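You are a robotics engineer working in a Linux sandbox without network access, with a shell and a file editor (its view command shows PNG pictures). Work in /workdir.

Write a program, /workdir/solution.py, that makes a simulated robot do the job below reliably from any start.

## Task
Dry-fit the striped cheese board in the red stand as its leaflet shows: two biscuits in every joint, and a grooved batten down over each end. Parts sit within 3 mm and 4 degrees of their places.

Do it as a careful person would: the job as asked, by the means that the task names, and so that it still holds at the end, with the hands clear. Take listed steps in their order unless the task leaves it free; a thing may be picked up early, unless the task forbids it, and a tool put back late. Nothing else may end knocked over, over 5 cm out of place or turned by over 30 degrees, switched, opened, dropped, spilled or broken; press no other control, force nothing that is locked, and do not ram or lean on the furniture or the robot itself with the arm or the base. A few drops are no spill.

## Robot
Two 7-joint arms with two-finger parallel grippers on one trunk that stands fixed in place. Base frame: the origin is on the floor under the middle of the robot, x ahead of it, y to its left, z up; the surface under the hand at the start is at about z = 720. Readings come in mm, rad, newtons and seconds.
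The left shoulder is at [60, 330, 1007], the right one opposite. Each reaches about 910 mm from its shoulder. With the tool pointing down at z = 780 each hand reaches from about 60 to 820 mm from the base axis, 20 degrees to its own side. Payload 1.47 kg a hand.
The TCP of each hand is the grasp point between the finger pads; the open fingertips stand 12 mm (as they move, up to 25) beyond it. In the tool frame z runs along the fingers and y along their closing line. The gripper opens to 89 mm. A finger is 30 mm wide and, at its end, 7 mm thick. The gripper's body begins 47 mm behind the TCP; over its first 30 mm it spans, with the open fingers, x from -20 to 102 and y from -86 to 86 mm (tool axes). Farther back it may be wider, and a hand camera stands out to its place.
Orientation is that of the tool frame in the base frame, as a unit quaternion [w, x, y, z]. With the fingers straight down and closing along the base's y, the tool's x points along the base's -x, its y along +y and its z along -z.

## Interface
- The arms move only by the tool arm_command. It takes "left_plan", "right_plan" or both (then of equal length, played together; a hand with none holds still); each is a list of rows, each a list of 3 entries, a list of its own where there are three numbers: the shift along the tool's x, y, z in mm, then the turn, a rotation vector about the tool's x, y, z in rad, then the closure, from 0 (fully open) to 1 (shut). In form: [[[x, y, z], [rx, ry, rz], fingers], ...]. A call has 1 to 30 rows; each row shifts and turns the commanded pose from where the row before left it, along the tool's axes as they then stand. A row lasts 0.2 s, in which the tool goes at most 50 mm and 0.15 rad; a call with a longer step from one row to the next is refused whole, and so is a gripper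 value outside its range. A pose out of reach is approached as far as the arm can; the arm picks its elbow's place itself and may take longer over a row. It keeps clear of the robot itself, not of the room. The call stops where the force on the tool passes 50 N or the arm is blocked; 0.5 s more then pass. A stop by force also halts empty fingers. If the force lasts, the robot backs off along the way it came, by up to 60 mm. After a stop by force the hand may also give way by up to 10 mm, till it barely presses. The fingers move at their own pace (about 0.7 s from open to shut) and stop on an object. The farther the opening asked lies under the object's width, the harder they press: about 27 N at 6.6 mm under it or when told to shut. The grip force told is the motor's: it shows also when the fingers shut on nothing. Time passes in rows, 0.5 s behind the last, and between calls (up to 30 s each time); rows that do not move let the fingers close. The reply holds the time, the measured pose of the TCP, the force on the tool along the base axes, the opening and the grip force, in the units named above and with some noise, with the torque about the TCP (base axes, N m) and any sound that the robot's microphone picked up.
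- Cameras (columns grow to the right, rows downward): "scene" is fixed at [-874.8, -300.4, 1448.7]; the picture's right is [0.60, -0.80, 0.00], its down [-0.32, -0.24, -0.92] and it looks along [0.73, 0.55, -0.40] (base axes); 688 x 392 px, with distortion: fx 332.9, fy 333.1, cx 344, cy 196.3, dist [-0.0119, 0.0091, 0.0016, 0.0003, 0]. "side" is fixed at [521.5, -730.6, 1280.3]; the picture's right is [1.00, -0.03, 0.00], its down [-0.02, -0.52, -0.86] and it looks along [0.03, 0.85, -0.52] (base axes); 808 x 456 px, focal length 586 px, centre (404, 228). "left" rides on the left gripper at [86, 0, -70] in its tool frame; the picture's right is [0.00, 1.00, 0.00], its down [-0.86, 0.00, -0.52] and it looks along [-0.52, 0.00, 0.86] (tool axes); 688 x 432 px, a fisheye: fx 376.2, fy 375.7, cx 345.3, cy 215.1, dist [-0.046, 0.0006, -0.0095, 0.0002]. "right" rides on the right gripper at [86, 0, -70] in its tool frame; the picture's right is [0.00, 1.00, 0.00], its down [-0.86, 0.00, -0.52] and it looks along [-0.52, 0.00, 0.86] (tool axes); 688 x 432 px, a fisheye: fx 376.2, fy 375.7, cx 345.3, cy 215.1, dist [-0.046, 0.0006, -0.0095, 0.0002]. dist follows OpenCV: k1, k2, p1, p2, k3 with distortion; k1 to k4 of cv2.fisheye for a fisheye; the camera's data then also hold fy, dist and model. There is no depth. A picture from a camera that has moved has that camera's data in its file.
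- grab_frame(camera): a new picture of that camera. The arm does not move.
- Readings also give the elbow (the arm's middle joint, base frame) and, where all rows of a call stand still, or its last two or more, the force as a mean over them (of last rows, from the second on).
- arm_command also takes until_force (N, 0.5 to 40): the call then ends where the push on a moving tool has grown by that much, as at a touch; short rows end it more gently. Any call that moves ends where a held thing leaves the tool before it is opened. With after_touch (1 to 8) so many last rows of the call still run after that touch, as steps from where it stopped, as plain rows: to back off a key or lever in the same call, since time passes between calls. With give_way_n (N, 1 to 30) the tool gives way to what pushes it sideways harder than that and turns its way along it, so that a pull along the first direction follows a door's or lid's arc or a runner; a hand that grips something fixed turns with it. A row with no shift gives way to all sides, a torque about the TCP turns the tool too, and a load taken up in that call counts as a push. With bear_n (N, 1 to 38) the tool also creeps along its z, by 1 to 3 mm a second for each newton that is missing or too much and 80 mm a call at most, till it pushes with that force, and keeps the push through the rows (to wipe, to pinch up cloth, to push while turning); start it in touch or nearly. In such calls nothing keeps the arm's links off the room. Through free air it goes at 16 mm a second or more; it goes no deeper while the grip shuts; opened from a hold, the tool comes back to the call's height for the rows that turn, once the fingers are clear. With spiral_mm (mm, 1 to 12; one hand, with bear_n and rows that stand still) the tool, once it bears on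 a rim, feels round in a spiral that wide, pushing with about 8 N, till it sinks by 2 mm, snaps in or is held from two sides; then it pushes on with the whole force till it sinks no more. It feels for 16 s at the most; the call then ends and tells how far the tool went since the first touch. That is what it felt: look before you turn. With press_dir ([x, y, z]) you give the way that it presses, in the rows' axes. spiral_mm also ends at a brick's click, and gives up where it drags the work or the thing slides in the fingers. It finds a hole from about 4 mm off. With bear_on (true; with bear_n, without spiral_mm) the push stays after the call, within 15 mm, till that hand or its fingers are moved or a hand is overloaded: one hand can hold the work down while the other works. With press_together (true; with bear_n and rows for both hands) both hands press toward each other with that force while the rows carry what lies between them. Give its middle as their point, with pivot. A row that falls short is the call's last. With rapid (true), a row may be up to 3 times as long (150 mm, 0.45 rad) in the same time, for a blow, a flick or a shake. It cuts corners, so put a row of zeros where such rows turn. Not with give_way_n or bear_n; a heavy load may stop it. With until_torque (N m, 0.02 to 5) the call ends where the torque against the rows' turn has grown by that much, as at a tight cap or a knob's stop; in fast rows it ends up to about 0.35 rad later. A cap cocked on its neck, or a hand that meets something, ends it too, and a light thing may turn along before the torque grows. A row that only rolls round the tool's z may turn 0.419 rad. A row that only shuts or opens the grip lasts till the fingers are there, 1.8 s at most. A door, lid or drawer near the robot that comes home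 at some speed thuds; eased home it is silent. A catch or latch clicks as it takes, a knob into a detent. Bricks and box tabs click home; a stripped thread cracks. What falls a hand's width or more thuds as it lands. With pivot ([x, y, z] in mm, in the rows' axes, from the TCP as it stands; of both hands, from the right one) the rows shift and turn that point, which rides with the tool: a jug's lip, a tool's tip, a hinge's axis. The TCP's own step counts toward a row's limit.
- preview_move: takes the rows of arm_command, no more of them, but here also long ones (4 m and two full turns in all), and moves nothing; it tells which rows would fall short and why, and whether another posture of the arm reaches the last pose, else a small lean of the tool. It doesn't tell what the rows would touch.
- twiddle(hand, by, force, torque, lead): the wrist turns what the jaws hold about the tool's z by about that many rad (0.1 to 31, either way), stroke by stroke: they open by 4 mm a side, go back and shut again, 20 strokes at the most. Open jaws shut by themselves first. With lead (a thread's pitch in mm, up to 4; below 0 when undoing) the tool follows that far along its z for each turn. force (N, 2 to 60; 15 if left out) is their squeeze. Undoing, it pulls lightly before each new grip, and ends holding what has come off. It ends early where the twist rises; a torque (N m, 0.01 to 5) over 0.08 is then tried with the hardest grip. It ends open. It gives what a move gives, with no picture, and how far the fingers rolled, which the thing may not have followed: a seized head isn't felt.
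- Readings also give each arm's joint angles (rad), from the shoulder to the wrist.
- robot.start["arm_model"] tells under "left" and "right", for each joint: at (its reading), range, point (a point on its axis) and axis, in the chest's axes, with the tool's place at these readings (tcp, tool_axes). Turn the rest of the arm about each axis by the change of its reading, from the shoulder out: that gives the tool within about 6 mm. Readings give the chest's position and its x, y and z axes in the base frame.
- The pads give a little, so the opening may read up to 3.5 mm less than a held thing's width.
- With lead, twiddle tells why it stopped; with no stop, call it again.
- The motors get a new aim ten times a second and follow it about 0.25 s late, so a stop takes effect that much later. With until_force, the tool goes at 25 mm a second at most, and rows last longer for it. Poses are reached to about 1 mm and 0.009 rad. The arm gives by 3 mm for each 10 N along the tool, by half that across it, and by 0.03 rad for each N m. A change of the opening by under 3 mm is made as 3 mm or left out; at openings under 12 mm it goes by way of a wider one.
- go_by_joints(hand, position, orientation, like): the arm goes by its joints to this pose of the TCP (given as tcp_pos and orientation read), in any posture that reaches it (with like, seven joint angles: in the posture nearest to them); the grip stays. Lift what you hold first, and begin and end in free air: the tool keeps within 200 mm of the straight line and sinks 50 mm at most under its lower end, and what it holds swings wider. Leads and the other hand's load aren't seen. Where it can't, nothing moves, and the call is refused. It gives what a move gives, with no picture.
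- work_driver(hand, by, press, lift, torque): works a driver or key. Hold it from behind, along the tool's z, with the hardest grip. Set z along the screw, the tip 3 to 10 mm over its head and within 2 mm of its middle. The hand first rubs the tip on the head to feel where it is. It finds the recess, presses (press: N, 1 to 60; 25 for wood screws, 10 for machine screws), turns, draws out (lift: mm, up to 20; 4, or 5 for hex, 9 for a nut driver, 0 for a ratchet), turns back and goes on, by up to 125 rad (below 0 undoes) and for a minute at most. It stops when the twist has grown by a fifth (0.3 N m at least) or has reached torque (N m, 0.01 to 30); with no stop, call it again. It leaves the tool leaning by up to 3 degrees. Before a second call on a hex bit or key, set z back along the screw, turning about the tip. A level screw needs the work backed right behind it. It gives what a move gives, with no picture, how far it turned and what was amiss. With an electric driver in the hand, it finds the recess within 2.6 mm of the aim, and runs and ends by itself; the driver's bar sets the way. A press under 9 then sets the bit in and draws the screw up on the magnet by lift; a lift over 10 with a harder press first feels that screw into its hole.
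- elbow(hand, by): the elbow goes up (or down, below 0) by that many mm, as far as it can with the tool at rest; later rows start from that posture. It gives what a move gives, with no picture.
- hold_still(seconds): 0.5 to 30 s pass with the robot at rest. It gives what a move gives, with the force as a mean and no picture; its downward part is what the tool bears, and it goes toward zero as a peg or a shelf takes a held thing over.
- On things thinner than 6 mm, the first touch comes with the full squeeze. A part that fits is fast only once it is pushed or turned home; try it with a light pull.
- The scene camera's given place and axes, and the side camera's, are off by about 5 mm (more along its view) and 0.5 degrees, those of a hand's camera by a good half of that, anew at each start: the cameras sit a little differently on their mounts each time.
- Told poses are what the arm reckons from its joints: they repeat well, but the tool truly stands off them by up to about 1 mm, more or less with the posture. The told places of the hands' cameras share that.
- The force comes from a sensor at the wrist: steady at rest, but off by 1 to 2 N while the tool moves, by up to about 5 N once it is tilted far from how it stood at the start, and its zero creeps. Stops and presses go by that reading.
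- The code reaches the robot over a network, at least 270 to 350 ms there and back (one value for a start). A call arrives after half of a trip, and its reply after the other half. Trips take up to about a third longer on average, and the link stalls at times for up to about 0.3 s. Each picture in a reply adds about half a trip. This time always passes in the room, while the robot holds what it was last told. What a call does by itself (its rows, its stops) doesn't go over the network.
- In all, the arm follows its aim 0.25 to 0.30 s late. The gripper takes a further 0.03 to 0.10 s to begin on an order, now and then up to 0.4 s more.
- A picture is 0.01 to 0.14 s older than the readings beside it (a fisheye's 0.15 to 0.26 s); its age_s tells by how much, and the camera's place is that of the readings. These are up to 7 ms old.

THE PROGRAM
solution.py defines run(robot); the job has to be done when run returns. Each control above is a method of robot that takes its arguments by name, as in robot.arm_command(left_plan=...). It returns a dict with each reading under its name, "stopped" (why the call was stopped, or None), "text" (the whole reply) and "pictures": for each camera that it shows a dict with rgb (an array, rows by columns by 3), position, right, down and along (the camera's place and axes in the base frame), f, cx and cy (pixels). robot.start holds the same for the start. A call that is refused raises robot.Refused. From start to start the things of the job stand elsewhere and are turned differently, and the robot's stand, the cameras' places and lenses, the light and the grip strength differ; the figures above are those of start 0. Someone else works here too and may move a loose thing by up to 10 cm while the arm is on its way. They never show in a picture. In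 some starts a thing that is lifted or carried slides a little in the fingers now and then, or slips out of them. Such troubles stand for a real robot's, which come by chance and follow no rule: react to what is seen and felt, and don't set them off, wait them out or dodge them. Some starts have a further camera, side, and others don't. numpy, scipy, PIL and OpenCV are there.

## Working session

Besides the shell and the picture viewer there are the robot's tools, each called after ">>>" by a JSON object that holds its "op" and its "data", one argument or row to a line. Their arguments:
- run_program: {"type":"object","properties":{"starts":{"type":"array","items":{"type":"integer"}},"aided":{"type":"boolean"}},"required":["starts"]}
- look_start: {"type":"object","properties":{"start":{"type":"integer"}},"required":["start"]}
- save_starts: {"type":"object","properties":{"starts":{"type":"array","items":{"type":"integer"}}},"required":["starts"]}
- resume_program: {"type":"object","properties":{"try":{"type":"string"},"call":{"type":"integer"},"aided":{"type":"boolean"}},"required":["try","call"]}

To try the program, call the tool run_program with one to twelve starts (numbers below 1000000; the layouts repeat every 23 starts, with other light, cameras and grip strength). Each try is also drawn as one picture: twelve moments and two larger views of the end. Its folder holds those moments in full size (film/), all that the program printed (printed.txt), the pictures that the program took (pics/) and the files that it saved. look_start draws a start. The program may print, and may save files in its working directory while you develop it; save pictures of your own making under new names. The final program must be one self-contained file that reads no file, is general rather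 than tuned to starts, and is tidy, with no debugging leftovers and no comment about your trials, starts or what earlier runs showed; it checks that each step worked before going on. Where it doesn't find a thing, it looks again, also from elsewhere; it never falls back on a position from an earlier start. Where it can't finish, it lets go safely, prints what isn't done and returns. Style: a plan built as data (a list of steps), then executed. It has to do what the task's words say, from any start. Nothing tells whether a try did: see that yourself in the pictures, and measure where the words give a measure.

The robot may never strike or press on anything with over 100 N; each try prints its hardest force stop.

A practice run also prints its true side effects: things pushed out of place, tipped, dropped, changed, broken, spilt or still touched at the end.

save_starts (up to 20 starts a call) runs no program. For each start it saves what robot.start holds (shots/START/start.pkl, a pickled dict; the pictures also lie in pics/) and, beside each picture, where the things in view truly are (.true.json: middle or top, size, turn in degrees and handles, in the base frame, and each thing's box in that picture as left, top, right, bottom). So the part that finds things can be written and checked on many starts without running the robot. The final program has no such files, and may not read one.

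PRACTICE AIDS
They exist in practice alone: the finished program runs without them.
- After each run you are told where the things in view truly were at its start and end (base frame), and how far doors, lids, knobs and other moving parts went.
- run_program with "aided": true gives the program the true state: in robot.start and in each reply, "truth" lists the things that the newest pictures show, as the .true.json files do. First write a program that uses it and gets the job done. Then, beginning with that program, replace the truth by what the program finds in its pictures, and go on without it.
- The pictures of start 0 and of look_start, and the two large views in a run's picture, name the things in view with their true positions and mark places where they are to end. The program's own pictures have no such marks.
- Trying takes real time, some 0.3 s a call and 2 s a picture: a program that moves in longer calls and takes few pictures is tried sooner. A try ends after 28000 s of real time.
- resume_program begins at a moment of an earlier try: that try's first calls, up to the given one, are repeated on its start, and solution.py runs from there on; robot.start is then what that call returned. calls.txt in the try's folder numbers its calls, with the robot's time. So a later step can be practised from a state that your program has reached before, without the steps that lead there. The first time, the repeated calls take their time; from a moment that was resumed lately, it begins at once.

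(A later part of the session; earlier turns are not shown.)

```bash
cd /workdir && cat src/00_head.py src/10_camera.py src/12_edges.py
```

```text
"""Dry-fits the striped cheese board in the red stand. Lengths are in mm, angles in rad unless named in degrees."""

import copy
import itertools
import math
from dataclasses import dataclass

import cv2
import numpy as np
from scipy.ndimage import gaussian_filter1d, minimum_filter1d
from scipy.optimize import least_squares
from scipy.spatial.transform import Rotation

UP = np.array([0.0, 0.0, 1.0])

# The kit. A part's own axes start in its middle and run along its length, across its thickness and out of the
# side that it is held by: the top of a stave or biscuit, the back of a batten.
BENCH_Z = 720.0
STAND = np.array([260.0, 70.0, 20.0])
POCKET_DEPTH = 12.0
STAVE = np.array([180.0, 18.0, 34.0])
TONGUE = np.array([8.0, 5.0])
SLOT_OFFSET = 48.0
BISCUIT = np.array([56.0, 4.0, 23.0])
BISCUIT_RACKED_Z = BENCH_Z + 17.3
RACK = np.array([158.0, 158.0, 11.0])
BATTEN = np.array([170.0, 18.0, 26.0])
GROOVE = np.array([10.0, 10.0])
BATTEN_PLAY = 0.7
BATTEN_RACKED_Z = BENCH_Z + 91.0
HOLDER_Z = BENCH_Z + 26.0

# ---------------------------------------------------------------- poses, boxes and pictures

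def turn(vector):
    return Rotation.from_rotvec(vector).as_matrix()


def turn_between(a, b):
    """Rotation vector, in base axes, that takes orientation a to b."""
    return Rotation.from_matrix(b @ a.T).as_rotvec()


class Pose:
    """A rigid frame: origin p and axes R (as columns)."""

    def __init__(self, p=(0, 0, 0), R=None):
        self.p = np.array(p, float)
        self.R = np.eye(3) if R is None else np.array(R, float)

    @staticmethod
    def level(p, yaw):
        return Pose(p, turn([0, 0, yaw]))

    @property
    def yaw(self):
        return math.atan2(self.R[1, 0], self.R[0, 0])

    def __mul__(self, other):
        return Pose(self.p + self.R @ other.p, self.R @ other.R)

    def inverse(self):
        return Pose(-self.R.T @ self.p, self.R.T)

    def to_base(self, points):
        return np.asarray(points, float) @ self.R.T + self.p

    def to_local(self, points):
        return (np.asarray(points, float) - self.p) @ self.R

    def nudged(self, step):
        """Shifted and turned by six numbers in its own axes."""
        return self * Pose(step[:3], turn(step[3:]))

    def shifted(self, by):
        return Pose(self.p + by, self.R)

    def raised(self, height):
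        return self.shifted(UP * height)

    def half_turned(self, axis=2):
        return self * Pose(R=np.diag(np.where(np.arange(3) == axis, 1.0, -1.0)))


@dataclass
class Box:
    pose: Pose
    half: np.ndarray

    @staticmethod
    def between(low, high):
        return Box(Pose(np.add(low, high) / 2), np.abs(np.subtract(high, low)) / 2)

    def carried(self, frame):
        return Box(frame * self.pose, self.half)

    def grown(self, by):
        return Box(self.pose, self.half + by)

    def distance(self, points):
        """Distance of points from the surface, below zero inside."""
        beyond = np.abs(self.pose.to_local(points)) - self.half
        return np.linalg.norm(np.maximum(beyond, 0), axis=-1) + np.minimum(beyond.max(-1), 0)

    def points(self, spacing):
        """Points over the surface."""
        axes = [np.linspace(-h, h, int(2 * h / spacing) + 2) for h in self.half]
        grid = np.stack(np.meshgrid(*axes), -1).reshape(-1, 3)
        return self.pose.to_base(grid[np.any(np.abs(grid) > self.half - 1e-6, axis=1)])

    def corners(self):
        return self.points(np.inf)

    def split(self, longest):
        counts = np.ceil(2 * self.half / longest).astype(int)
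        half = self.half / counts
        return [Box(self.pose * Pose((2 * np.array(index) + 1) * half - self.half), half)
                for index in np.ndindex(*counts)]

    def gap(self, other):
        return min(a.distance([*b.points(6.0), b.pose.p]).min() for a, b in ((self, other), (other, self)))


class View:
    """One picture of a hand's fisheye camera and the place it was taken from."""

    def __init__(self, picture, camera):
        self.rgb = np.asarray(picture["rgb"], np.float32)
        self.focal = np.array([picture["f"], picture["fy"]])
        self.centre = np.array([picture["cx"], picture["cy"]])
        self.dist = picture["dist"]
        self.camera = camera
        self.hidden = np.zeros(self.rgb.shape[:2], np.float32)

    def project(self, points, camera=None):
        local = (camera or self.camera).to_local(points)
        radius = np.hypot(local[..., 0], local[..., 1]) + 1e-9
        angle = np.minimum(np.arctan2(radius, local[..., 2]), 1.4)
        scale = angle * np.polyval([*self.dist[::-1], 1.0], angle * angle) / radius
        return self.centre + self.focal * local[..., :2] * scale[..., None]

    def sample(self, points):
        """Colours at base-frame points, and whether each is in the picture and clear of the fingers."""
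        pixels = self.project(points).astype(np.float32)
        flat = pixels.reshape(-1, pixels.shape[-2], 2)
        colours = cv2.remap(self.rgb, flat, None, cv2.INTER_LINEAR, borderMode=cv2.BORDER_REPLICATE)
        hidden = cv2.remap(self.hidden, flat, None, cv2.INTER_LINEAR, borderValue=1.0)
        inside = np.linalg.norm(pixels - self.centre, axis=-1) < 0.95 * self.focal[0]
        return colours.reshape(*pixels.shape[:-1], 3), inside & (hidden.reshape(inside.shape) < 0.05)

    def behind(self, boxes):
        """The same picture without what these boxes cover."""
        view = copy.copy(self)
        view.hidden = self.hidden.copy()
        for box in boxes:
            for piece in box.split(30.0):
                hull = cv2.convexHull(np.round(self.project(piece.corners())).astype(np.int32))
                cv2.fillConvexPoly(view.hidden, hull, 1.0)
        return view


# ---------------------------------------------------------------- fitting shapes to the edges in pictures

EDGE_NOISE = 0.25  # pixels


def facing(pieces, eye):
    """Edge pieces (middle, half span, outward direction) with that direction made square to the line of sight."""
    normal = np.cross(pieces[:, 1], pieces[:, 0] - eye)
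    normal /= np.linalg.norm(normal, axis=1, keepdims=True)
    normal *= np.where(np.sum(normal * pieces[:, 2], axis=1) < 0, -1.0, 1.0)[:, None]
    return np.stack([pieces[:, 0], pieces[:, 1], normal], axis=1)


def cut_edge(start, end, count, *directions):
    """An edge as short pieces: rows of middle, half span and the directions given."""
    ends = np.linspace(start, end, count + 1)
    return [[(a + b) / 2, (b - a) / 2, *directions] for a, b in zip(ends, ends[1:])]


class Shape:
    """A prism: its section runs anticlockwise in the first two of the axes named, and piece tells how long the
    pieces of its edges are along each of its own axes."""

    def __init__(self, size, section, axes, piece):
        self.half = np.array(size, float) / 2
        rise = UP * self.half[axes[2]]
        corners = np.array([[*point, 0.0] for point in section])
        sides = np.roll(corners, -1, axis=0) - corners
        sides /= np.linalg.norm(sides, axis=1, keepdims=True)
        normals = np.cross(sides, UP)
        sharp = np.sum(sides * np.roll(sides, 1, axis=0), axis=1) < 0.8
        pieces = []
        for i, (corner, side, normal) in enumerate(zip(corners, sides, normals)):
            j = (i + 1) % len(corners)
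            start, end = corner + side * sharp[i], corners[j] - side * sharp[j]
            for way in (1, -1):
                count = math.ceil(np.linalg.norm(end - start) / piece[axes[np.abs(side).argmax()]])
                pieces += cut_edge(start + way * rise, end + way * rise, count, normal, way * UP)
            if sharp[i] and np.cross(sides[i - 1], side)[2] > 0:
                count = math.ceil(2 * rise[2] / piece[axes[2]])
                pieces += cut_edge(corner - rise + UP, corner + rise - UP, count, normal, normals[i - 1])
        self.pieces = np.array(pieces)[..., np.argsort(axes)]

    def box(self, pose):
        return Box(pose, self.half)

    def edges(self, view, pose, floor):
        """The pieces that border a face turned to the camera and lie above the floor."""
        eye = pose.to_local(view.camera.p)
        middle, span, first, second = self.pieces.transpose(1, 0, 2)
        sight = (eye - middle) / np.linalg.norm(eye - middle, axis=1, keepdims=True)
        shown = np.maximum(np.sum(first * sight, axis=1), np.sum(second * sight, axis=1)) > 0.2
        shown &= pose.to_base(middle)[:, 2] > floor
        return facing(np.stack([middle, span, first + second], axis=1)[shown], eye)


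def both_ends(half_section):
    return [*half_section, *[(-u, -v) for u, v in half_section]]


def stave_section():
    (x, y), (tip, tongue) = STAVE[:2] / 2, (STAVE[0] / 2 + TONGUE[0], TONGUE[1] / 2)
    return both_ends([(x, -y), (x, -tongue), (tip, -tongue), (tip, tongue), (x, tongue), (x, y)])


def biscuit_section():
    x, z = BISCUIT[[0, 2]] / 2
    radius = (x * x + z * z) / (2 * z)
    angles = np.linspace(1, -1, 9)[:-1] * math.asin(x / radius)
    return both_ends([(radius * math.sin(a), radius * math.cos(a) + z - radius) for a in angles])


def batten_section():
    (y, z), groove, floor = BATTEN[1:] / 2, GROOVE[0] / 2, GROOVE[1] - BATTEN[2] / 2
    return [(y, -z), (y, z), (-y, z), (-y, -z), (-groove, -z), (-groove, floor), (groove, floor), (groove, -z)]


STAND_SHAPE = Shape(STAND, both_ends([STAND[:2] * (0.5, -0.5), STAND[:2] / 2]), (0, 1, 2), (20.0, 9.0, 20.0))
STAVE_SHAPE = Shape(STAVE + [2 * TONGUE[0], 0, 0], stave_section(), (0, 1, 2), (12.0, 2.5, 12.0))
BISCUIT_SHAPE = Shape(BISCUIT, biscuit_section(), (0, 2, 1), (10.0, 4.0, 10.0))
BATTEN_SHAPE = Shape(BATTEN, batten_section(), (1, 2, 0), (12.0, 4.5, 4.5))


class Profiles:
    """Colour contrast across each edge piece, as a function of the offset from it."""

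    STEP = 0.15

    def __init__(self, view, pose, pieces, reach, brighter_outside=False):
        self.view, self.pieces = view, pieces
        self.middle = pose.to_base(pieces[:, 0])
        span, self.normal = pieces[:, 1] @ pose.R.T, pieces[:, 2] @ pose.R.T
        margin = 8
        count = int(reach / self.STEP) + margin
        offsets = np.arange(-count, count + 1) * self.STEP
        along = np.linspace(-0.92, 0.92, 13)
        points = (self.middle[:, None, None] + along[:, None, None] * span[:, None, None]
                  + offsets[:, None] * self.normal[:, None, None])
        colours, seen = view.sample(points)
        slope = gaussian_filter1d(colours.mean(1), 2.5, axis=1, order=1) / self.STEP
        contrast = np.maximum(slope.sum(2), 0) / 1.7 if brighter_outside else np.linalg.norm(slope, axis=2)
        self.seen = minimum_filter1d(seen.all(1), 9, axis=1)[:, margin:-margin]
        self.contrast = contrast[:, margin:-margin] * self.seen
        self.offsets = offsets[margin:-margin]

    def support(self, shifts):
        """How well the pieces lie on edges when they are offset by each row of shifts."""
        value = np.log1p(self.contrast / 6.0)
        index = np.clip(np.round((shifts - self.offsets[0]) / self.STEP).astype(int), 0, len(self.offsets) - 1)
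        return value[np.arange(len(value)), index].sum(-1)

    def peaks(self, least=3.0):
        """The pieces that show an edge, and the pixel at which each shows it."""
        c = self.contrast
        is_peak = np.zeros(c.shape, bool)
        is_peak[:, 1:-1] = ((c[:, 1:-1] >= c[:, :-2]) & (c[:, 1:-1] > c[:, 2:])
                            & self.seen[:, :-2] & self.seen[:, 2:])
        weighted = c * is_peak * np.exp(-(self.offsets / self.offsets[-1]) ** 2)
        rows = np.flatnonzero(weighted.max(1) > least)
        best = weighted[rows].argmax(1)
        before, top, after = (c[rows, best + k] for k in (-1, 0, 1))
        offset = self.offsets[best] + self.STEP * 0.5 * (before - after) / (before - 2 * top + after - 1e-9)
        return self.pieces[rows], self.view.project(self.middle[rows] + offset[:, None] * self.normal[rows])

    def in_sight(self):
        return self.pieces[self.seen[:, len(self.offsets) // 2]]


def edge_gaps(view, camera, pose, pieces, pixels):
    """Distance in pixels by which found edges lie outside the projected pieces."""
    middle = pieces[:, 0]
    a, b, c = view.project(pose.to_base([middle, middle + 0.05 * pieces[:, 1], middle + 0.2 * pieces[:, 2]]), camera)
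    across = (b - a)[:, ::-1] * [1, -1]
    across /= np.linalg.norm(across, axis=1, keepdims=True) + 1e-12
    across *= np.sign(np.sum(across * (c - a), axis=1))[:, None]
    return np.sum(across * (pixels - a), axis=1)


def solve(gaps, leeway):
    """Robust least squares: the parameters, each held near zero by its leeway, that close the gaps."""
    leeway = np.asarray(leeway, float)

    def residuals(x):
        gap = gaps(x * leeway) / EDGE_NOISE
        return np.concatenate([np.sign(gap) * 2.0 * np.sqrt(np.log1p(gap * gap / 4.0) + 1e-12), x])

    plain = least_squares(lambda x: np.concatenate([gaps(x * leeway) / EDGE_NOISE, x]),
                          np.zeros(len(leeway)), loss="soft_l1", f_scale=2.0, max_nfev=25).x
    return least_squares(residuals, plain, max_nfev=25).x * leeway


def best_step(sights, pose, slack, size):
    """Coarse search, within the slack, for the shift and turn with most edge support."""
    counts = np.minimum(np.ceil(slack / np.repeat([0.6, 0.6 / size], 3)), 20).astype(int)
    steps = np.stack(np.meshgrid(*[np.linspace(-s, s, 2 * n + 1) for s, n in zip(slack, counts)]), -1).reshape(-1, 6)
    score = -0.3 * np.sum((steps / np.maximum(slack, 1e-9)) ** 2, axis=1)
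    for view, pieces in sights:
        effect = np.hstack([pieces[:, 2], np.cross(pieces[:, 0], pieces[:, 2])])
        score += Profiles(view, pose, pieces, (np.abs(effect) @ slack).max() + 1.0).support(steps @ effect.T)
    return steps[score.argmax()]


def locate(views, shape, guess, slack, leeway, floor=BENCH_Z + 2):
    """Moves a guessed pose onto the edges seen.

    Slack is how far to search and leeway how far the guess is trusted, as shifts and turns in its own axes.
    Returns the pose and the share of the edges in sight that were found, lengthwise or crosswise, whichever is less.
    """
    def sights(pose):
        pairs = [(view, shape.edges(view, pose, floor)) for view in views]
        return [(view, pieces) for view, pieces in pairs if len(pieces)]

    slack = np.array(slack, float)
    step = best_step(sights(guess), guess, slack, shape.half.max())
    for reach in (1.5, 1.2, 0.9):
        pose, searched = guess.nudged(step), step * (slack > 0)
        profiles = [Profiles(view, pose, pieces, reach) for view, pieces in sights(pose)]
        found = [(profile.view, *profile.peaks()) for profile in profiles]
        if not found:
            return guess, 0.0

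        def gaps(x):
            moved = guess.nudged(searched + x[:6])
            return np.concatenate([edge_gaps(view, view.camera, moved, pieces, pixels) - x[6]
                                   for view, pieces, pixels in found])

        change = solve(gaps, [*leeway, 0.2])
        step = searched + change[:6]
    matched = np.concatenate([pieces for _, pieces, _ in found])[np.abs(gaps(change)) < 1.2]
    in_sight = np.concatenate([profile.in_sight() for profile in profiles])
    counts = [np.bincount(np.abs(pieces[:, 1, 0]) > 1e-6, minlength=2) for pieces in (matched, in_sight)]
    return guess.nudged(step), float(np.min(counts[0] / np.maximum(counts[1], 1)))


def locate_resting(views, shape, guess, shift, twist, floor=BENCH_Z + 2):
    """Locates a thing that rests at a known height and may only be shifted, and twisted about the vertical."""
    upright = np.abs(guess.R[2]) > 0.7
    slack = [*np.where(upright, 0.0, shift), *np.where(upright, twist, 0.0)]
    leeway = [*np.where(upright, 1.0, 2.0), *np.where(upright, max(twist, 0.004) / 2, 0.002)]
    return locate(views, shape, guess, slack, leeway, floor)


def locate_top(views, shape, guess, shift, twist):
    """Locates a resting thing by the edges of its top alone."""
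    return locate_resting(views, shape, guess, shift, twist, shape.box(guess).corners()[:, 2].max() - 6.0)
```

```bash
cd /workdir && cat src/14_gripper.py src/16_parts.py src/20_find.py
```

```text
# ---------------------------------------------------------------- the gripper and its camera

FULL_OPENING = 89.0
FINGER_REACH = 24.5  # from the TCP to the fingertips, nearly shut
FINGER_WIDTH = 30.0
CAMERA_TILT = math.radians(31.1)
NOMINAL_MOUNT = Pose([86, 0, -70], turn([0, -CAMERA_TILT, 0]) @ turn([0, 0, math.pi / 2]))
BODY = [Box.between((-25, -56, -100), (35, 56, -45)), Box.between((-40, -42, -200), (40, 42, -90)),
        Box.between((30, -16, -100), (112, 16, -62)), Box.between((-55, -55, -300), (55, 55, -200))]


def finger_boxes(opening):
    """The fingers and their links in tool axes."""
    tip, x, y = FINGER_REACH - 14.0 * (opening / FULL_OPENING) ** 2.2, FINGER_WIDTH / 2, opening / 2
    stages = [(7.5, tip - 20, tip), (13.5, tip - 45, tip - 16), (28.0, tip - 62, tip - 40), (53.0 - 0.25 * y, -80, -38)]
    return [Box.between((-x, side * y, low), (x, side * (y + thickness), high))
            for thickness, low, high in stages for side in (1, -1)]


def open_finger_edges():
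    """What the camera sees of the fully open fingers against the background, in tool axes."""
    lines = [((15, 47.3, 10.2), (15, 50.8, 10.2), 1, (0, 0, 1)),
             ((11, 44.4, 10.2), (-9, 44.4, 10.1), 3, (0, 0, 1)),
             ((-14.25, 44.4, 5), (-14.25, 44.4, -20), 4, (-1, 0, 0)),
             ((15, 52.1, 8.5), (15, 52.1, -5), 2, (0, 1, 0)),
             ((15, 53.1, -9), (15, 53.15, -27), 3, (0, 1, 0)),
             ((9, 65.2, -36.8), (9, 71.5, -43.1), 2, (0, 0.74, 0.67))]
    pieces = facing(np.array([piece for line in lines for piece in cut_edge(*line)]), NOMINAL_MOUNT.p)
    return np.concatenate([pieces, pieces * [1, -1, 1]])


def calibrate_mount(pictures):
    """Where the camera truly sits on the hand, from the open fingers, and the share of their edges found."""
    view, edges = View(pictures[0], NOMINAL_MOUNT), open_finger_edges()
    view.rgb = np.mean([picture["rgb"] for picture in pictures], axis=0, dtype=np.float32)
    across = np.arange(-7, 7.1, 0.4)
    grid = np.stack(np.meshgrid(across, across, np.arange(-8, 8.1, 1.0)), -1).reshape(-1, 3)
    score = Profiles(view, Pose(), edges, 10.0, brighter_outside=True).support(-grid @ NOMINAL_MOUNT.R.T @ edges[:, 2].T)
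    view.camera = NOMINAL_MOUNT.nudged([*grid[score.argmax()], 0, 0, 0])
    for reach in (1.5, 0.9):
        pieces, pixels = Profiles(view, Pose(), edges, reach, brighter_outside=True).peaks(2.0)

        def gaps(x):
            return edge_gaps(view, NOMINAL_MOUNT.nudged(x[:6]), Pose(), pieces, pixels) - x[6]

        step = solve(gaps, [3, 3, 4, 0.005, 0.005, 0.005, 0.2])
        view.camera = NOMINAL_MOUNT.nudged(step[:6])
    return view.camera, np.sum(np.abs(gaps(step)) < 0.8) / len(edges)


# ---------------------------------------------------------------- the parts and the plan

@dataclass(eq=False)
class Kind:
    """A kind of part and how it is handled."""
    name: str
    wood: str
    shape: Shape
    depth: float  # how far the fingers reach down its sides
    leans: tuple  # of the tool toward its far end, in degrees, best first
    alongs: tuple  # of the fingertips from its middle, best first
    travel: float  # how far it goes down into its joint
    push: float  # the force that seats it, in N


def stave_kind(name, wood):
    return Kind(name, wood, STAVE_SHAPE, 19.0, (38, 44, 50, 56, 30), (0, -15, 15, -30, 30, -45), POCKET_DEPTH, 8.0)


BOTTOM_STAVE, TOP_STAVE = stave_kind("slotted walnut stave", "walnut"), stave_kind("plain walnut stave", "walnut")
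MAPLE_STAVE, CHERRY_STAVE = stave_kind("maple stave", "maple"), stave_kind("cherry stave", "cherry")
OVAL_BISCUIT = Kind("biscuit", "beech", BISCUIT_SHAPE, 9.0, (40, 46, 52, 58, 32, 24), (3,), BISCUIT[2] / 2, 4.0)
GROOVED_BATTEN = Kind("batten", "oak", BATTEN_SHAPE, 19.0, (42, 36, 48, 30, 54, 60), (0, 12, -15), BATTEN[0], 8.0)


@dataclass(eq=False)
class Part:
    kind: Kind
    pose: Pose
    free: bool = False  # on the bare bench, and not in a rack, holder or joint

    @property
    def box(self):
        return self.kind.shape.box(self.pose)

    def carried(self, frame):
        return Part(self.kind, frame * self.pose)


@dataclass
class Step:
    """One step of the leaflet: a part of this kind goes to this place, given in the stand's axes."""
    name: str
    kind: Kind
    place: Pose


def upright_batten(middle, back):
    """The pose of a standing batten whose back faces this way."""
    return Pose(middle, np.array([-UP, np.cross(back, -UP), back]).T)


def leaflet_steps():
    steps, floor = [], STAND[2] / 2 - POCKET_DEPTH
    for level, kind in enumerate((BOTTOM_STAVE, MAPLE_STAVE, CHERRY_STAVE, MAPLE_STAVE, TOP_STAVE)):
        joint = floor + level * STAVE[2]
        for end, way in (("left", 1), ("right", -1)) if level else ():
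            steps.append(Step(f"{end} biscuit of joint {level}", OVAL_BISCUIT, Pose([way * SLOT_OFFSET, 0, joint])))
        steps.append(Step(f"stave {level + 1}, the {kind.name}", kind, Pose([0, 0, joint + STAVE[2] / 2])))
    for end, way in (("right", -1), ("left", 1)):
        middle = [way * ((STAVE[0] + BATTEN[2]) / 2 + BATTEN_PLAY), 0, floor + BATTEN[0] / 2]
        steps.append(Step(f"{end} batten", GROOVED_BATTEN, upright_batten(middle, [way, 0.0, 0.0])))
    return steps


# ---------------------------------------------------------------- finding things on the bench

ALL_YAWS = np.radians(np.arange(0.0, 180.0, 3.0))


def chroma(colours):
    """Redness and blueness, free of brightness."""
    logs = np.log(np.asarray(colours) + 6.0)
    return np.stack([logs[..., 0] - logs[..., 1], logs[..., 2] - logs[..., 1]], -1)


class PlanView:
    """The bench as seen from straight above, resampled from one picture at chosen heights."""

    PITCH = 2.0
    X = np.arange(440.0, 960.0, PITCH)
    Y = np.arange(-620.0, 660.0, PITCH)

    def __init__(self, view):
        self.view = view
        colours, seen = self.at(BENCH_Z)
        tints = chroma(colours)
        near = seen & ((self.X > 500) & (self.X < 840))[:, None] & (np.abs(self.Y) < 400)
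        green = near & (tints.sum(-1) < np.percentile(tints.sum(-1)[near], 60)) & (tints[..., 0] < 0.05)
        green &= np.linalg.norm(tints - np.median(tints[green], axis=0), axis=-1) < 0.1
        self.bench = np.median(colours[green], axis=0)

    def at(self, z):
        colours, seen = self.view.sample(self.grid(z))
        return cv2.GaussianBlur(colours, (0, 0), 0.6), seen

    def tints(self, z):
        """Redness, blueness and brightness against the bench, and where they are seen."""
        colours, seen = self.at(z)
        shift = chroma(colours) - chroma(self.bench)
        return shift[..., 0], shift[..., 1], colours.sum(-1) / self.bench.sum(), seen

    @classmethod
    def grid(cls, z):
        x, y = np.meshgrid(cls.X, cls.Y, indexing="ij")
        return np.stack([x, y, np.full_like(x, z)], -1)

    @classmethod
    def place(cls, row, column):
        return np.array([cls.X[0] + row * cls.PITCH, cls.Y[0] + column * cls.PITCH])


def ramp(value, low, high):
    return np.clip((value - low) / (high - low), 0.0, 1.0)


# How much a colour, given as redness, blueness and brightness against the bench, looks like each material.
MATERIALS = {
    "maple": lambda r, b, v: ramp(v, 1.04, 1.2) * ramp(r, 0.38, 0.3),
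    "cherry": lambda r, b, v: ramp(r, 0.25, 0.33) * ramp(b, -0.14, -0.21) * ramp(v, 0.4, 0.55),
    "walnut": lambda r, b, v: ramp(r, 0.22, 0.3) * ramp(r, 0.72, 0.6) * ramp(b, -0.26, -0.18) * ramp(v, 1.1, 0.95),
    "red": lambda r, b, v: ramp(r, 0.5, 0.65) * ramp(b, -0.2, -0.1),
    "blue": lambda r, b, v: ramp(b, 0.15, 0.28) * ramp(v, 1.0, 0.85) * ramp(r, 0.25, 0.15),
    "beech": lambda r, b, v: ramp(r - b, 0.1, 0.35),
    "oak": lambda r, b, v: ramp(r, 0.18, 0.26) * ramp(b, -0.08, -0.16),
    "not bench": lambda r, b, v: np.maximum(ramp(np.hypot(r, b), 0.06, 0.12), ramp(v, 1.15, 1.27)),
}


def material_map(plans, material, z):
    """How far the pictures that see a place at this height agree on the material there."""
    total, count = 0.0, 0.0
    for plan in plans:
        *tints, seen = plan.tints(z)
        total, count = total + MATERIALS[material](*tints) * seen, count + seen
    return (total / np.maximum(count, 1)).astype(np.float32)


def column_map(plans, material, heights):
    """Where the material may stand through all of these heights: no picture shows anything else there."""
    column, count = 1.0, 0
    for plan, z in itertools.product(plans, heights):
        *tints, seen = plan.tints(z)
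        column, count = np.minimum(column, np.where(seen, MATERIALS[material](*tints), 1.0)), count + seen
    return (column * (count >= len(heights))).astype(np.float32)


def find_bars(image, length, width, count, yaws, least=0.3):
    """The best separate places (score, xy, yaw) of a bar of this size in a plan image."""
    flank = 7.0
    half = int((math.hypot(length, width) / 2 + flank) / PlanView.PITCH) + 1
    x, y = np.mgrid[-half:half + 1, -half:half + 1] * PlanView.PITCH
    scores = []
    for yaw in yaws:
        along, across = np.abs(x * math.cos(yaw) + y * math.sin(yaw)), np.abs(y * math.cos(yaw) - x * math.sin(yaw))
        outside = np.maximum(along - length / 2, across - width / 2)
        core, rim = ramp(outside, 0.5, -1.5), ramp(outside, 0.5, 2.5) * (outside < flank)
        kernel = (core / core.sum() - rim / rim.sum()).astype(np.float32)
        scores.append(cv2.filter2D(image, -1, kernel, borderType=cv2.BORDER_CONSTANT))
    best, which = np.max(scores, axis=0), np.argmax(scores, axis=0)
    bars = []
    while len(bars) < count and best.max() > least:
        cell = np.unravel_index(best.argmax(), best.shape)
        xy, yaw = PlanView.place(*cell), yaws[which[cell]]
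        bars.append((float(best[cell]), xy, yaw))
        local = Pose.level([*xy, 0], yaw).to_local(PlanView.grid(0.0))
        best[(np.abs(local[..., 0]) < 0.75 * length + 8) & (np.abs(local[..., 1]) < width + 6)] = 0
    return bars


def slot_contrast(view, stave):
    """How much darker a stave's top is where its slots would be; None if that isn't in view."""
    along = np.add.outer([-SLOT_OFFSET, SLOT_OFFSET], np.linspace(-20, 20, 12)).ravel()
    lines = [[[x, y, STAVE[2] / 2] for x in along] for y in (-5.5, -1.2, 0, 1.2, 5.5)]
    colours, seen = view.sample(stave.to_base(lines))
    if seen.all(0).sum() < 8:
        return None
    level = colours[:, seen.all(0)].sum(-1).mean(1)
    return 1.0 - level[1:4].min() / level[[0, 4]].mean()


def groove_contrast(views, batten):
    """How far the place of the groove in a batten's upper end differs in colour from the wood beside it."""
    patch = np.array([[-BATTEN[0] / 2, y, z] for y in (-2, 0, 2) for z in (-2, 0, 2)])
    total = 0.0
    for view in views:
        colours, seen = view.sample(batten.to_base([patch + [0, 0, (GROOVE[1] - BATTEN[2]) / 2], patch + [0, 0, 2]]))
        total += seen.all() * np.abs(np.diff(np.log(colours.mean(1) + 6.0), axis=0)).sum()
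    return total


class Survey:
    """What a few pictures from above show on the bench."""

    def __init__(self, views):
        self.views, self.plans = views, [PlanView(view) for view in views]
        self.bare = np.zeros((len(PlanView.X), len(PlanView.Y)), bool)
        for plan in self.plans:
            *tints, seen = plan.tints(BENCH_Z)
            self.bare |= seen & (MATERIALS["not bench"](*tints) < 0.5)

    def bare_share(self, box, near, far):
        """How much bare bench there is between these distances from a box's footprint."""
        distance = box.distance(PlanView.grid(box.pose.p[2]))
        ring = (distance > near) & (distance < far)
        return self.bare[ring].sum() / max(ring.sum(), 1)

    def nearest_views(self, point):
        return sorted(self.views, key=lambda view: np.linalg.norm(view.camera.p - point))[:2]

    def refined(self, shape, guess):
        """A level thing's pose from the picture that shows its top best, and the share of its edges found."""
        pose, share = max((locate_top([view], shape, guess, 4.0, 0.04) for view in self.nearest_views(guess.p)),
                          key=lambda fit: fit[1])
        return Pose.level([*pose.p[:2], guess.p[2]], pose.yaw), share

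    def stand(self):
        """The stand's pose, with its x to the robot's left."""
        image = material_map(self.plans, "red", BENCH_Z + STAND[2])
        for _, xy, yaw in find_bars(image, *STAND[:2], 1, ALL_YAWS, least=0.5):
            pose, share = self.refined(STAND_SHAPE, Pose.level([*xy, BENCH_Z + STAND[2] / 2], yaw))
            if share > 0.5:
                return pose
        return None

    def rack(self):
        """The blue biscuit rack, as a box."""
        blue = (material_map(self.plans, "blue", BENCH_Z + RACK[2]) > 0.4).astype(np.uint8)
        blue = cv2.morphologyEx(blue, cv2.MORPH_CLOSE, np.ones((11, 11), np.uint8))
        blue = cv2.morphologyEx(blue, cv2.MORPH_OPEN, np.ones((25, 25), np.uint8))
        contours, _ = cv2.findContours(blue, cv2.RETR_EXTERNAL, cv2.CHAIN_APPROX_SIMPLE)
        contours = [c for c in contours if 0.5 < cv2.contourArea(c) * PlanView.PITCH ** 2 / RACK[:2].prod() < 1.5]
        if not contours:
            return None
        (column, row), _, degrees = cv2.minAreaRect(max(contours, key=cv2.contourArea))
        return Box(Pose.level([*PlanView.place(row, column), BENCH_Z + RACK[2] / 2], -math.radians(degrees)), RACK / 2)

    def staves(self, wanted, taken):
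        """As many of the wanted kinds of stave as stand on edge on the bench, clear of the boxes taken."""
        z, bars, staves = BENCH_Z + STAVE[2], [], []
        standing = column_map(self.plans, "not bench", (BENCH_Z + 2, z - 2))
        for wood in sorted({kind.wood for kind in wanted}):
            image = material_map(self.plans, wood, z) * standing
            bars += [(score, wood, Pose.level([*xy, z - STAVE[2] / 2], yaw))
                     for score, xy, yaw in find_bars(image, STAVE[0] + TONGUE[0], STAVE[1], 5, ALL_YAWS, least=0.4)]
        wanted = list(wanted)
        for _, wood, guess in sorted(bars, key=lambda bar: -bar[0]):
            box, kinds = STAVE_SHAPE.box(guess), [kind for kind in wanted if kind.wood == wood]
            if not kinds or self.bare_share(box, 5, 30) < 0.3 or any(box.gap(other) < -4 for other in taken):
                continue
            pose, _ = self.refined(STAVE_SHAPE, guess)
            contrasts = [slot_contrast(view, pose) for view in self.nearest_views(pose.p)]
            slots_up = next((contrast for contrast in contrasts if contrast is not None), 0.0) > 0.2
            kind = min(kinds, key=lambda k: (k is TOP_STAVE) == slots_up)
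            upside_down = wood == "walnut" and (kind is TOP_STAVE) == slots_up
            staves.append(Part(kind, pose.half_turned(0) if upside_down else pose, free=True))
            wanted.remove(kind)
            taken = [*taken, box]
        return staves

    def biscuits(self, rack, count):
        """The biscuits that stand in the rack."""
        inside = rack.distance(PlanView.grid(rack.pose.p[2])) < 4
        image = (material_map(self.plans, "beech", BISCUIT_RACKED_Z + 4) * inside).astype(np.float32)
        yaws = rack.pose.yaw + np.array([0.0, math.pi / 2])
        return [Part(OVAL_BISCUIT, Pose.level([*xy, BISCUIT_RACKED_Z], yaw))
                for _, xy, yaw in find_bars(image, BISCUIT[0] - 4, BISCUIT[1] + 1, count, yaws, least=0.25)]

    def battens(self, count):
        """The battens that stand in their holder."""
        image = column_map(self.plans, "oak", np.linspace(HOLDER_Z + 20, BATTEN_RACKED_Z + BATTEN[0] / 2 - 3, 5))
        battens = []
        for _, xy, _ in find_bars(image, BATTEN[2], BATTEN[1], 8, ALL_YAWS[::5], least=0.5):
            guesses = [upright_batten([*xy, BATTEN_RACKED_Z], turn(UP * yaw)[0]) for yaw in ALL_YAWS[::10]]
            if len(battens) == count or self.bare_share(BATTEN_SHAPE.box(guesses[0]), 30, 70) < 0.4:
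                continue
            views = self.nearest_views(guesses[0].p)
            pose, share = max((locate_resting(views, BATTEN_SHAPE, guess, 5.0, 0.3, HOLDER_Z + 2) for guess in guesses),
                              key=lambda fit: fit[1])
            if share > 0.45:
                pose = max((pose, pose.half_turned(0)), key=lambda way: groove_contrast(views, way))
                battens.append(Part(GROOVED_BATTEN, pose))
        return battens
```

```bash
cd /workdir && cat src/30_hand.py dev/x6.py dev/env.py dev/lib.py dev/t9.py
```

```text
# ---------------------------------------------------------------- moving a hand

SHOULDER = np.array([60.0, 330.0, 1007.0])
WRIST_BEHIND, WRIST_OFFSET = 247.0, 76.0
EASY_STRETCH, MOST_STRETCH = 625.0, 643.0  # from the shoulder to the wrist joint; the arm is straight at 650
FINGERS_DOWN = np.diag([1.0, -1.0, -1.0])
ROW_SHIFT, ROW_TURN, MOST_ROWS = 42.0, 0.14, 30
WIDE_BERTH = 15.0
ELBOW_UP = [0.0, -0.4, 0.0, 2.4, 0.0, 0.5, 0.0]


class Mishap(Exception):
    """Something went otherwise than planned; the step may be tried again."""


def orientation(azimuth, pitch, lean):
    """Fingers down and the camera toward the azimuth; then pitched sideways, and leant to point under the camera."""
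    return Rotation.from_euler("ZXY", [azimuth, pitch, -lean]).as_matrix() @ FINGERS_DOWN


def stance_of(tool, azimuth_near):
    """A tool pose as position, azimuth, pitch and lean."""
    azimuth, pitch, lean = Rotation.from_matrix(tool.R @ FINGERS_DOWN).as_euler("ZXY")
    return np.array([*tool.p, azimuth_near + math.remainder(azimuth - azimuth_near, math.tau), pitch, -lean])


class Hull:
    """Points over the gripper and its load, in tool axes, each with the room that it needs."""

    def __init__(self, opening, load=None):
        fingers = finger_boxes(opening)
        groups = [(fingers[:4], 6.0, 1.5), (fingers[4:], 14.0, 4.0), (BODY, 22.0, 6.0), ([load.box] if load else [], 8.0, 1.0)]
        clouds = [(box.points(spacing), room) for boxes, spacing, room in groups for box in boxes]
        self.points = np.concatenate([points for points, _ in clouds])
        self.room = np.concatenate([np.full(len(points), room) for points, room in clouds])


class Hand:
    """One arm with its gripper and camera."""

    def __init__(self, robot, side):
        self.robot, self.side = robot, side
        self.mirror = 1.0 if side == "left" else -1.0
        self.shoulder = SHOULDER * [1, self.mirror, 1]
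        self.mount = NOMINAL_MOUNT
        self.closure, self.load = 0.0, None
        self.read(robot.start)
        self.aim = self.tool
        self.azimuth = stance_of(self.tool, self.mirror * self.joints[6])[3]

    def read(self, reply):
        w, x, y, z = reply[self.side + "_orientation"]
        self.tool = Pose(reply[self.side + "_tcp_pos"], Rotation.from_quat([x, y, z, w]).as_matrix())
        self.force = np.array(reply[self.side + "_ft_force"])
        self.opening = reply[self.side + "_gripper_width"]
        self.joints = np.array(reply[self.side + "_joint angles"])
        self.stopped = reply["stopped"]

    # Room and reach

    def stretch(self, tool):
        wrist = tool.to_local(self.shoulder) + [0, 0, WRIST_BEHIND]
        return math.hypot(math.hypot(wrist[0], wrist[1]) - WRIST_OFFSET, wrist[2])

    def within_reach(self, tool):
        """The pose, drawn in toward the shoulder as far as it has to be."""
        while self.stretch(tool) > MOST_STRETCH:
            inward = (self.shoulder - tool.to_base([0, 0, -WRIST_BEHIND])) * [1, 1, 0.2]
            tool = tool.shifted(2.0 * inward / np.linalg.norm(inward))
        return tool

    def clearance(self, tool, hull, obstacles):
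        """The least room to spare between the bench or an obstacle and the gripper, its load or the forearm."""
        wrist = tool.to_base([0, 0, -WRIST_BEHIND])
        points = np.concatenate([tool.to_base(hull.points), wrist + np.outer([0.1, 0.2, 0.3], self.shoulder - wrist)])
        room = np.concatenate([hull.room, [55.0] * 3])
        least = min(WIDE_BERTH, np.min(points[:, 2] - room) - BENCH_Z)
        for box in obstacles:
            near = np.abs(points - box.pose.p).max(1) < np.linalg.norm(box.half) + room + WIDE_BERTH
            if near.any():
                least = min(least, np.min(box.distance(points[near]) - room[near]))
        return least

    def boxes(self):
        """The gripper as an obstacle for the other hand."""
        return [box.carried(self.tool) for box in BODY + finger_boxes(self.opening)]

    # Moves

    def play(self, poses, step=ROW_SHIFT, **options):
        """Takes the tool through the poses. A pose given twice makes it stand still for a row."""
        rows = []
        for pose in poses:
            start, spin = self.aim, Rotation.from_matrix(self.aim.R.T @ pose.R).as_rotvec()
            count = max(1, math.ceil(max(np.linalg.norm(pose.p - start.p) / step, np.linalg.norm(spin) / ROW_TURN)))
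            for k in range(1, count + 1):
                rows.append([self.aim.to_local(self.aim.p + (pose.p - start.p) / count).tolist(),
                             (spin / count).tolist(), self.closure])
                self.aim = Pose(start.p + (pose.p - start.p) * k / count, start.R @ turn(spin * k / count))
            self.azimuth = stance_of(pose, self.azimuth)[3]
        for first in range(0, len(rows), MOST_ROWS):
            self.read(self.robot.arm_command(**{self.side + "_plan": rows[first:first + MOST_ROWS]}, **options))
            if self.stopped:
                break
        if self.stopped or self.miss(self.aim) > 5.0:
            self.aim = self.tool
        self.check_load()

    def miss(self, goal):
        """How far the fingers, or the ends of a stave in them, are from where they should be."""
        return np.linalg.norm(goal.p - self.tool.p) + 60.0 * np.linalg.norm(turn_between(goal.R, self.tool.R))

    def check_load(self):
        if self.load and self.closure == 1.0 and self.opening < 0.5 * self.grip_width:
            name, self.load = self.load.kind.name, None
            raise Mishap(f"the {name} has left the {self.side} hand")

    def routes(self, goal):
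        """Ways to a pose, as lists of legs: straight, or up, across and down at growing heights."""
        start, end = stance_of(self.aim, self.azimuth), stance_of(goal, -0.4 * self.mirror)
        ways = [[start, end]]
        for lift in (0, 30, 60, 100, 150, 210):
            height = max(start[2], end[2]) + lift
            ways.append([start, *[np.where(np.arange(6) == 2, height, s) for s in (start, end)], end])
        for way in ways:
            legs = []
            for a, b in zip(way, way[1:]):
                rows = max(np.linalg.norm(b[:3] - a[:3]) / ROW_SHIFT, np.linalg.norm(b[3:] - a[3:]) / ROW_TURN)
                if rows > 1e-3:
                    stances = np.linspace(a, b, 2 * math.ceil(rows * 1.02) + 1)[1:]
                    legs.append([self.within_reach(Pose(s[:3], orientation(*s[3:]))) for s in stances])
            yield legs

    def travel(self, goal, obstacles):
        """Goes to a pose by the lowest way that gives the obstacles a wide berth."""
        goal, hull = self.within_reach(goal), Hull(self.opening, self.load)
        ends = [(end.p, self.clearance(end, hull, obstacles)) for end in (self.aim, goal)]
        best, best_spare = None, -np.inf
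        for legs in self.routes(goal):
            spare = 0.0
            for pose in itertools.chain(*legs):
                wanted = min(WIDE_BERTH, *[room + 0.3 * np.linalg.norm(pose.p - p) for p, room in ends]) - 1.0
                room = self.clearance(pose, hull, obstacles)
                spare = min(spare, room - wanted if room > min(0.0, ends[0][1] - 0.5) else -np.inf)
                if spare <= best_spare:
                    break
            if spare > best_spare:
                best, best_spare = legs, spare
            if spare == 0.0:
                break
        if best is None:
            raise Mishap(f"the {self.side} hand has no clear way")
        self.play([pose for leg in best for pose in (*leg[1::2], leg[-1])] + [goal])
        if self.miss(goal) > 5.0:
            raise Mishap(f"the {self.side} hand did not arrive ({self.stopped})")

    def settle(self, goal, away, tolerance=0.7):
        """Goes to a nearby pose closely. Tiny moves stall in the joints, so each correction backs away first."""
        self.play([goal] * 3)
        for _ in range(2):
            if self.miss(goal) > tolerance:
                self.aim = self.tool
                self.play([goal.shifted(away * 10.0), goal, goal, goal])

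    def feel(self, goal, force, step=4.0):
        """Goes to a pose slowly, and stops at a touch."""
        self.play([goal], step, until_force=force)
        return bool(self.stopped)

    def open(self, opening):
        self.closure, self.load = 1.0 - min(opening / FULL_OPENING, 1.0), None
        self.play([self.aim])

    def shut(self, part, width):
        """Grips a part, given in the base frame, across this width."""
        self.closure = 1.0
        self.play([self.aim])
        if not -3.5 < self.opening - width < 2.0 or self.opening < 1.5:
            raise Mishap(f"the {self.side} hand did not get the {part.kind.name} (opening {self.opening:.1f})")
        self.load, self.grip_width = part.carried(self.tool.inverse()), width

    def held(self):
        return self.load.carried(self.tool)

    def raise_elbow(self):
        """Brings the arm back to its elbow-up posture if it has wound away from it. Needs free air."""
        if np.abs(self.joints - ELBOW_UP)[::2].max() > 1.2:
            x, y, z, w = Rotation.from_matrix(self.aim.R).as_quat().tolist()
            try:
                self.read(self.robot.go_by_joints(hand=self.side, position=self.aim.p.tolist(),
                                                  orientation=[w, x, y, z], like=ELBOW_UP))
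            except self.robot.Refused as refusal:
                print(f"The {self.side} arm keeps its posture: {refusal}")
            self.aim = self.tool

    # Pictures

    def picture(self):
        return self.robot.grab_frame(camera=self.side)["pictures"][self.side]

    def view(self, picture=None):
        view = View(picture or self.picture(), self.tool * self.mount)
        return view.behind([box.grown(0.7).carried(self.tool) for box in finger_boxes(self.opening)])


import pickle
def run(robot):
    H=[Hand(robot,s) for s in('left','right')]; log=[]
    for h in H:
        h.travel(Pose([490,420*h.mirror,1030],orientation(0,0,math.radians(31))),[])
        h.raise_elbow()
    for h in H:
        for y in(400,170):
            h.travel(Pose([580,(y if h.mirror>0 else -y+50),1020],orientation(0,0,math.radians(42))),[])
            log.append((h.side,h.tool.p,h.tool.R,h.opening,h.picture()))
        h.travel(Pose([490,420*h.mirror,1030],orientation(0,0,math.radians(31))),[])
    pickle.dump(log,open('log.pkl','wb'))
np.set_printoptions(precision=2,suppress=True,linewidth=170)
import sys,glob,pickle,json,os,time; sys.path.insert(0,'/workdir/dev')
from lib import *
np.set_printoptions(precision=2,suppress=True,linewidth=170)
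exec(compile(''.join(open(f).read() for f in sorted(glob.glob('/workdir/src/*.py'))),'sol','exec'))
def q2R(q): return Rotation.from_quat([q[1],q[2],q[3],q[0]]).as_matrix()
def runpics(d): return [f for f in sorted(glob.glob(d+'/pics/*.png')) if not os.path.basename(f).startswith('000')]
def base(view,s=2):
    im=view.rgb.copy(); im[...,2]+=40*view.hidden
    return cv2.resize(np.clip(im,0,255).astype(np.uint8),None,fx=s,fy=s,interpolation=cv2.INTER_CUBIC)
def draw(view,pose,shape,im=None,s=2,c=(0,255,0),floor=722):
    if im is None: im=base(view,s)
    pieces=shape.edges(view,pose,floor)
    a=view.project(pose.to_base(pieces[:,0]-.6*pieces[:,1])); b=view.project(pose.to_base(pieces[:,0]+.6*pieces[:,1]))
    for i in range(len(a)):
        cv2.line(im,tuple((((a[i]+.5)*s-.5)*16).astype(int)),tuple((((b[i]+.5)*s-.5)*16).astype(int)),c,1,cv2.LINE_AA,4)
    return im
def truth(s):
    seen={}
    for f in glob.glob(f'/workdir/shots/{s}/pics/*.true.json'):
        for t in json.load(open(f))['things']: seen[(t['name'],tuple(t['centre']))]=t
    return list(seen.values())
def told(p): return Pose(p['position'],Rotation.from_matrix(np.array([p['right'],p['down'],p['along']]).T).as_matrix())
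def mkview(pic,tool,mount,w):
    v=View(pic,tool*mount); v.tool=tool
    return v.behind([b.grown(0.7).carried(tool) for b in finger_boxes(w)])
def logviews(d,n=None):
    y0,log,tr=pickle.load(open('/workdir/runs/'+d+'/log.pkl','rb')); fs=runpics('/workdir/runs/'+d)
    R=[(s,loadpic(f),Pose(rd[s+'_tcp_pos'],q2R(rd[s+'_orientation']))) for f,(s,rd,_) in list(zip(fs,log))[:n]]
    M={h:calibrate_mount([p for s,p,_ in R if s==h][:2])[0] for h in('left','right')}
    return [mkview(p,t,M[s],88.8) for s,p,t in R]
def show(tag,pose,ref,q):
    d=ref.inverse()*pose; print(tag,'d',d.p,'mrad',(1000*Rotation.from_matrix(d.R).as_rotvec()).round(0),'q %.2f'%q)
import json, pickle, numpy as np, cv2
from PIL import Image
from scipy.spatial.transform import Rotation as Rot
def loadpic(path):
    path=path.replace('.png','')
    p=json.load(open(path+'.json')); p['rgb']=np.array(Image.open(path+'.png').convert('RGB'))
    for k in('position','right','down','along','dist'):
        if k in p: p[k]=np.array(p[k],float)
    return p
def project(p,X):
    X=np.asarray(X,float)-p['position']
    R=np.array([p['right'],p['down'],p['along']])
    c=X@R.T
    if p.get('model')=='fisheye':
        r=np.hypot(c[...,0],c[...,1])+1e-9; th=np.arctan2(r,c[...,2]); k=p['dist']; t2=th*th
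        d=th*(1+t2*(k[0]+t2*(k[1]+t2*(k[2]+t2*k[3]))))/r
        return np.stack([p['cx']+p['f']*d*c[...,0],p['cy']+p['fy']*d*c[...,1]],-1)
    return np.stack([p['cx']+p['f']*c[...,0]/c[...,2],p['cy']+p.get('fy',p['f'])*c[...,1]/c[...,2]],-1)
def ortho(p,z,x0,x1,y0,y1,s=2.0):
    # picture right = +y, down = +x
    xs=x0+np.arange(int((x1-x0)*s))/s; ys=y0+np.arange(int((y1-y0)*s))/s
    X,Y=np.meshgrid(xs,ys,indexing='ij')
    uv=project(p,np.stack([X,Y,np.full_like(X,z)],-1)).astype(np.float32)
    return cv2.remap(p['rgb'],uv[...,0],uv[...,1],cv2.INTER_CUBIC)
def grid(im,x0,y0,s,step=50):
    im=im.copy()
    h,w=im.shape[:2]
    for x in np.arange(np.ceil(x0/step)*step,x0+h/s,step):
        r=int(round((x-x0)*s)); cv2.line(im,(0,r),(12,r),(255,255,0),1); im[r,::6]=(255,255,0); cv2.putText(im,'%g'%x,(14,r+4),0,0.4,(255,255,0),1)
    for y in np.arange(np.ceil(y0/step)*step,y0+w/s,step):
        c=int(round((y-y0)*s)); im[::6,min(c,w-1)]=(255,255,0); cv2.putText(im,'%g'%y,(c-10,12),0,0.4,(255,255,0),1)
    return im
def save(im,name): Image.fromarray(im).save('/workdir/pics/'+name+'.png')
def plane(p,o,u,v,ur,vr,s):
    # columns along u, rows along v
    us=ur[0]+np.arange(int((ur[1]-ur[0])*s))/s; vs=vr[0]+np.arange(int((vr[1]-vr[0])*s))/s
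    X=np.array(o,float)+us[None,:,None]*np.array(u,float)+vs[:,None,None]*np.array(v,float)
    uv=project(p,X).astype(np.float32)
    return cv2.remap(p['rgb'],uv[...,0],uv[...,1],cv2.INTER_CUBIC)
def ticks(im,ur,vr,s,step=10):
    im=im.copy(); h,w=im.shape[:2]
    for a in np.arange(np.ceil(ur[0]/step)*step,ur[1],step):
        c=int(round((a-ur[0])*s)); im[::8,min(c,w-1)]=(0,255,255); cv2.putText(im,'%g'%a,(c-10,10),0,0.35,(255,255,0),1)
    for a in np.arange(np.ceil(vr[0]/step)*step,vr[1],step):
        r=int(round((a-vr[0])*s)); im[min(r,h-1),::8]=(0,255,255); cv2.putText(im,'%g'%a,(0,r+4),0,0.35,(255,255,0),1)
    return im
def pl(p,o,u,v,ur,vr,s,step=10): return ticks(plane(p,o,u,v,ur,vr,s),ur,vr,s,step)
def vst(ims):
    w=max(i.shape[1] for i in ims); return np.vstack([np.pad(i,((0,2),(0,w-i.shape[1]),(0,0))) for i in ims])
def hst(ims):
    h=max(i.shape[0] for i in ims); return np.hstack([np.pad(i,((0,h-i.shape[0]),(0,2),(0,0))) for i in ims])
def rp(run,n):
    import glob
    return loadpic(sorted(glob.glob('/workdir/runs/%03d_*/pics/%03d_*.png'%(run,n)))[0])
exec(open('/workdir/dev/env.py').read())
def survey(s):
    log=pickle.load(open(f'/workdir/runs/009_start{s}/log.pkl','rb'))
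    M={h:calibrate_mount([l[4] for l in log if l[0]==h]) for h in('left','right')}
    return [mkview(p,Pose(a,R),M[h][0],w) for h,a,R,w,p in log],[float(round(m[1],2)) for m in M.values()]
if __name__=='__main__':
  for s in map(int,sys.argv[1:]):
    V,q=survey(s); t=time.time(); S=Survey(V); st=S.stand(); rack=S.rack()
    P=S.staves([BOTTOM_STAVE,MAPLE_STAVE,MAPLE_STAVE,CHERRY_STAVE,TOP_STAVE],[]); B=S.biscuits(rack,8); T=S.battens(2)
    y0=round(st.p[1]/50)*50; x0=round((st.p[0]-725)/50)*50;  tb=np.array([[x+x0,y0-y] for x in(549,593,637,681) for y in(196,284)])
    print(s,st.p[:2].round(1),'; '.join('%s %d,%d,%d%s'%(p.kind.name[:2],*p.pose.p[:2],np.degrees(p.pose.yaw),'' if p.pose.R[2,2]>0 else ' FLIP') for p in P),'| b',len(B),max([np.linalg.norm(tb-b.pose.p[:2],axis=1).min() for b in B]).round(1),'|','; '.join('%.0f,%.0f,%d'%(p.pose.p[0],p.pose.p[1]-y0,np.degrees(math.atan2(p.pose.R[1,2],p.pose.R[0,2]))) for p in T),'%.0fs'%(time.time()-t))
    pickle.dump(dict(stand=(st.p,st.R),rack=(rack.pose.p,rack.pose.R),parts=[(p.kind.name,p.pose.p,p.pose.R,p.free) for p in P+B+T],bare=S.bare),open(f'/workdir/dev/lay{s}.pkl','wb'))
```

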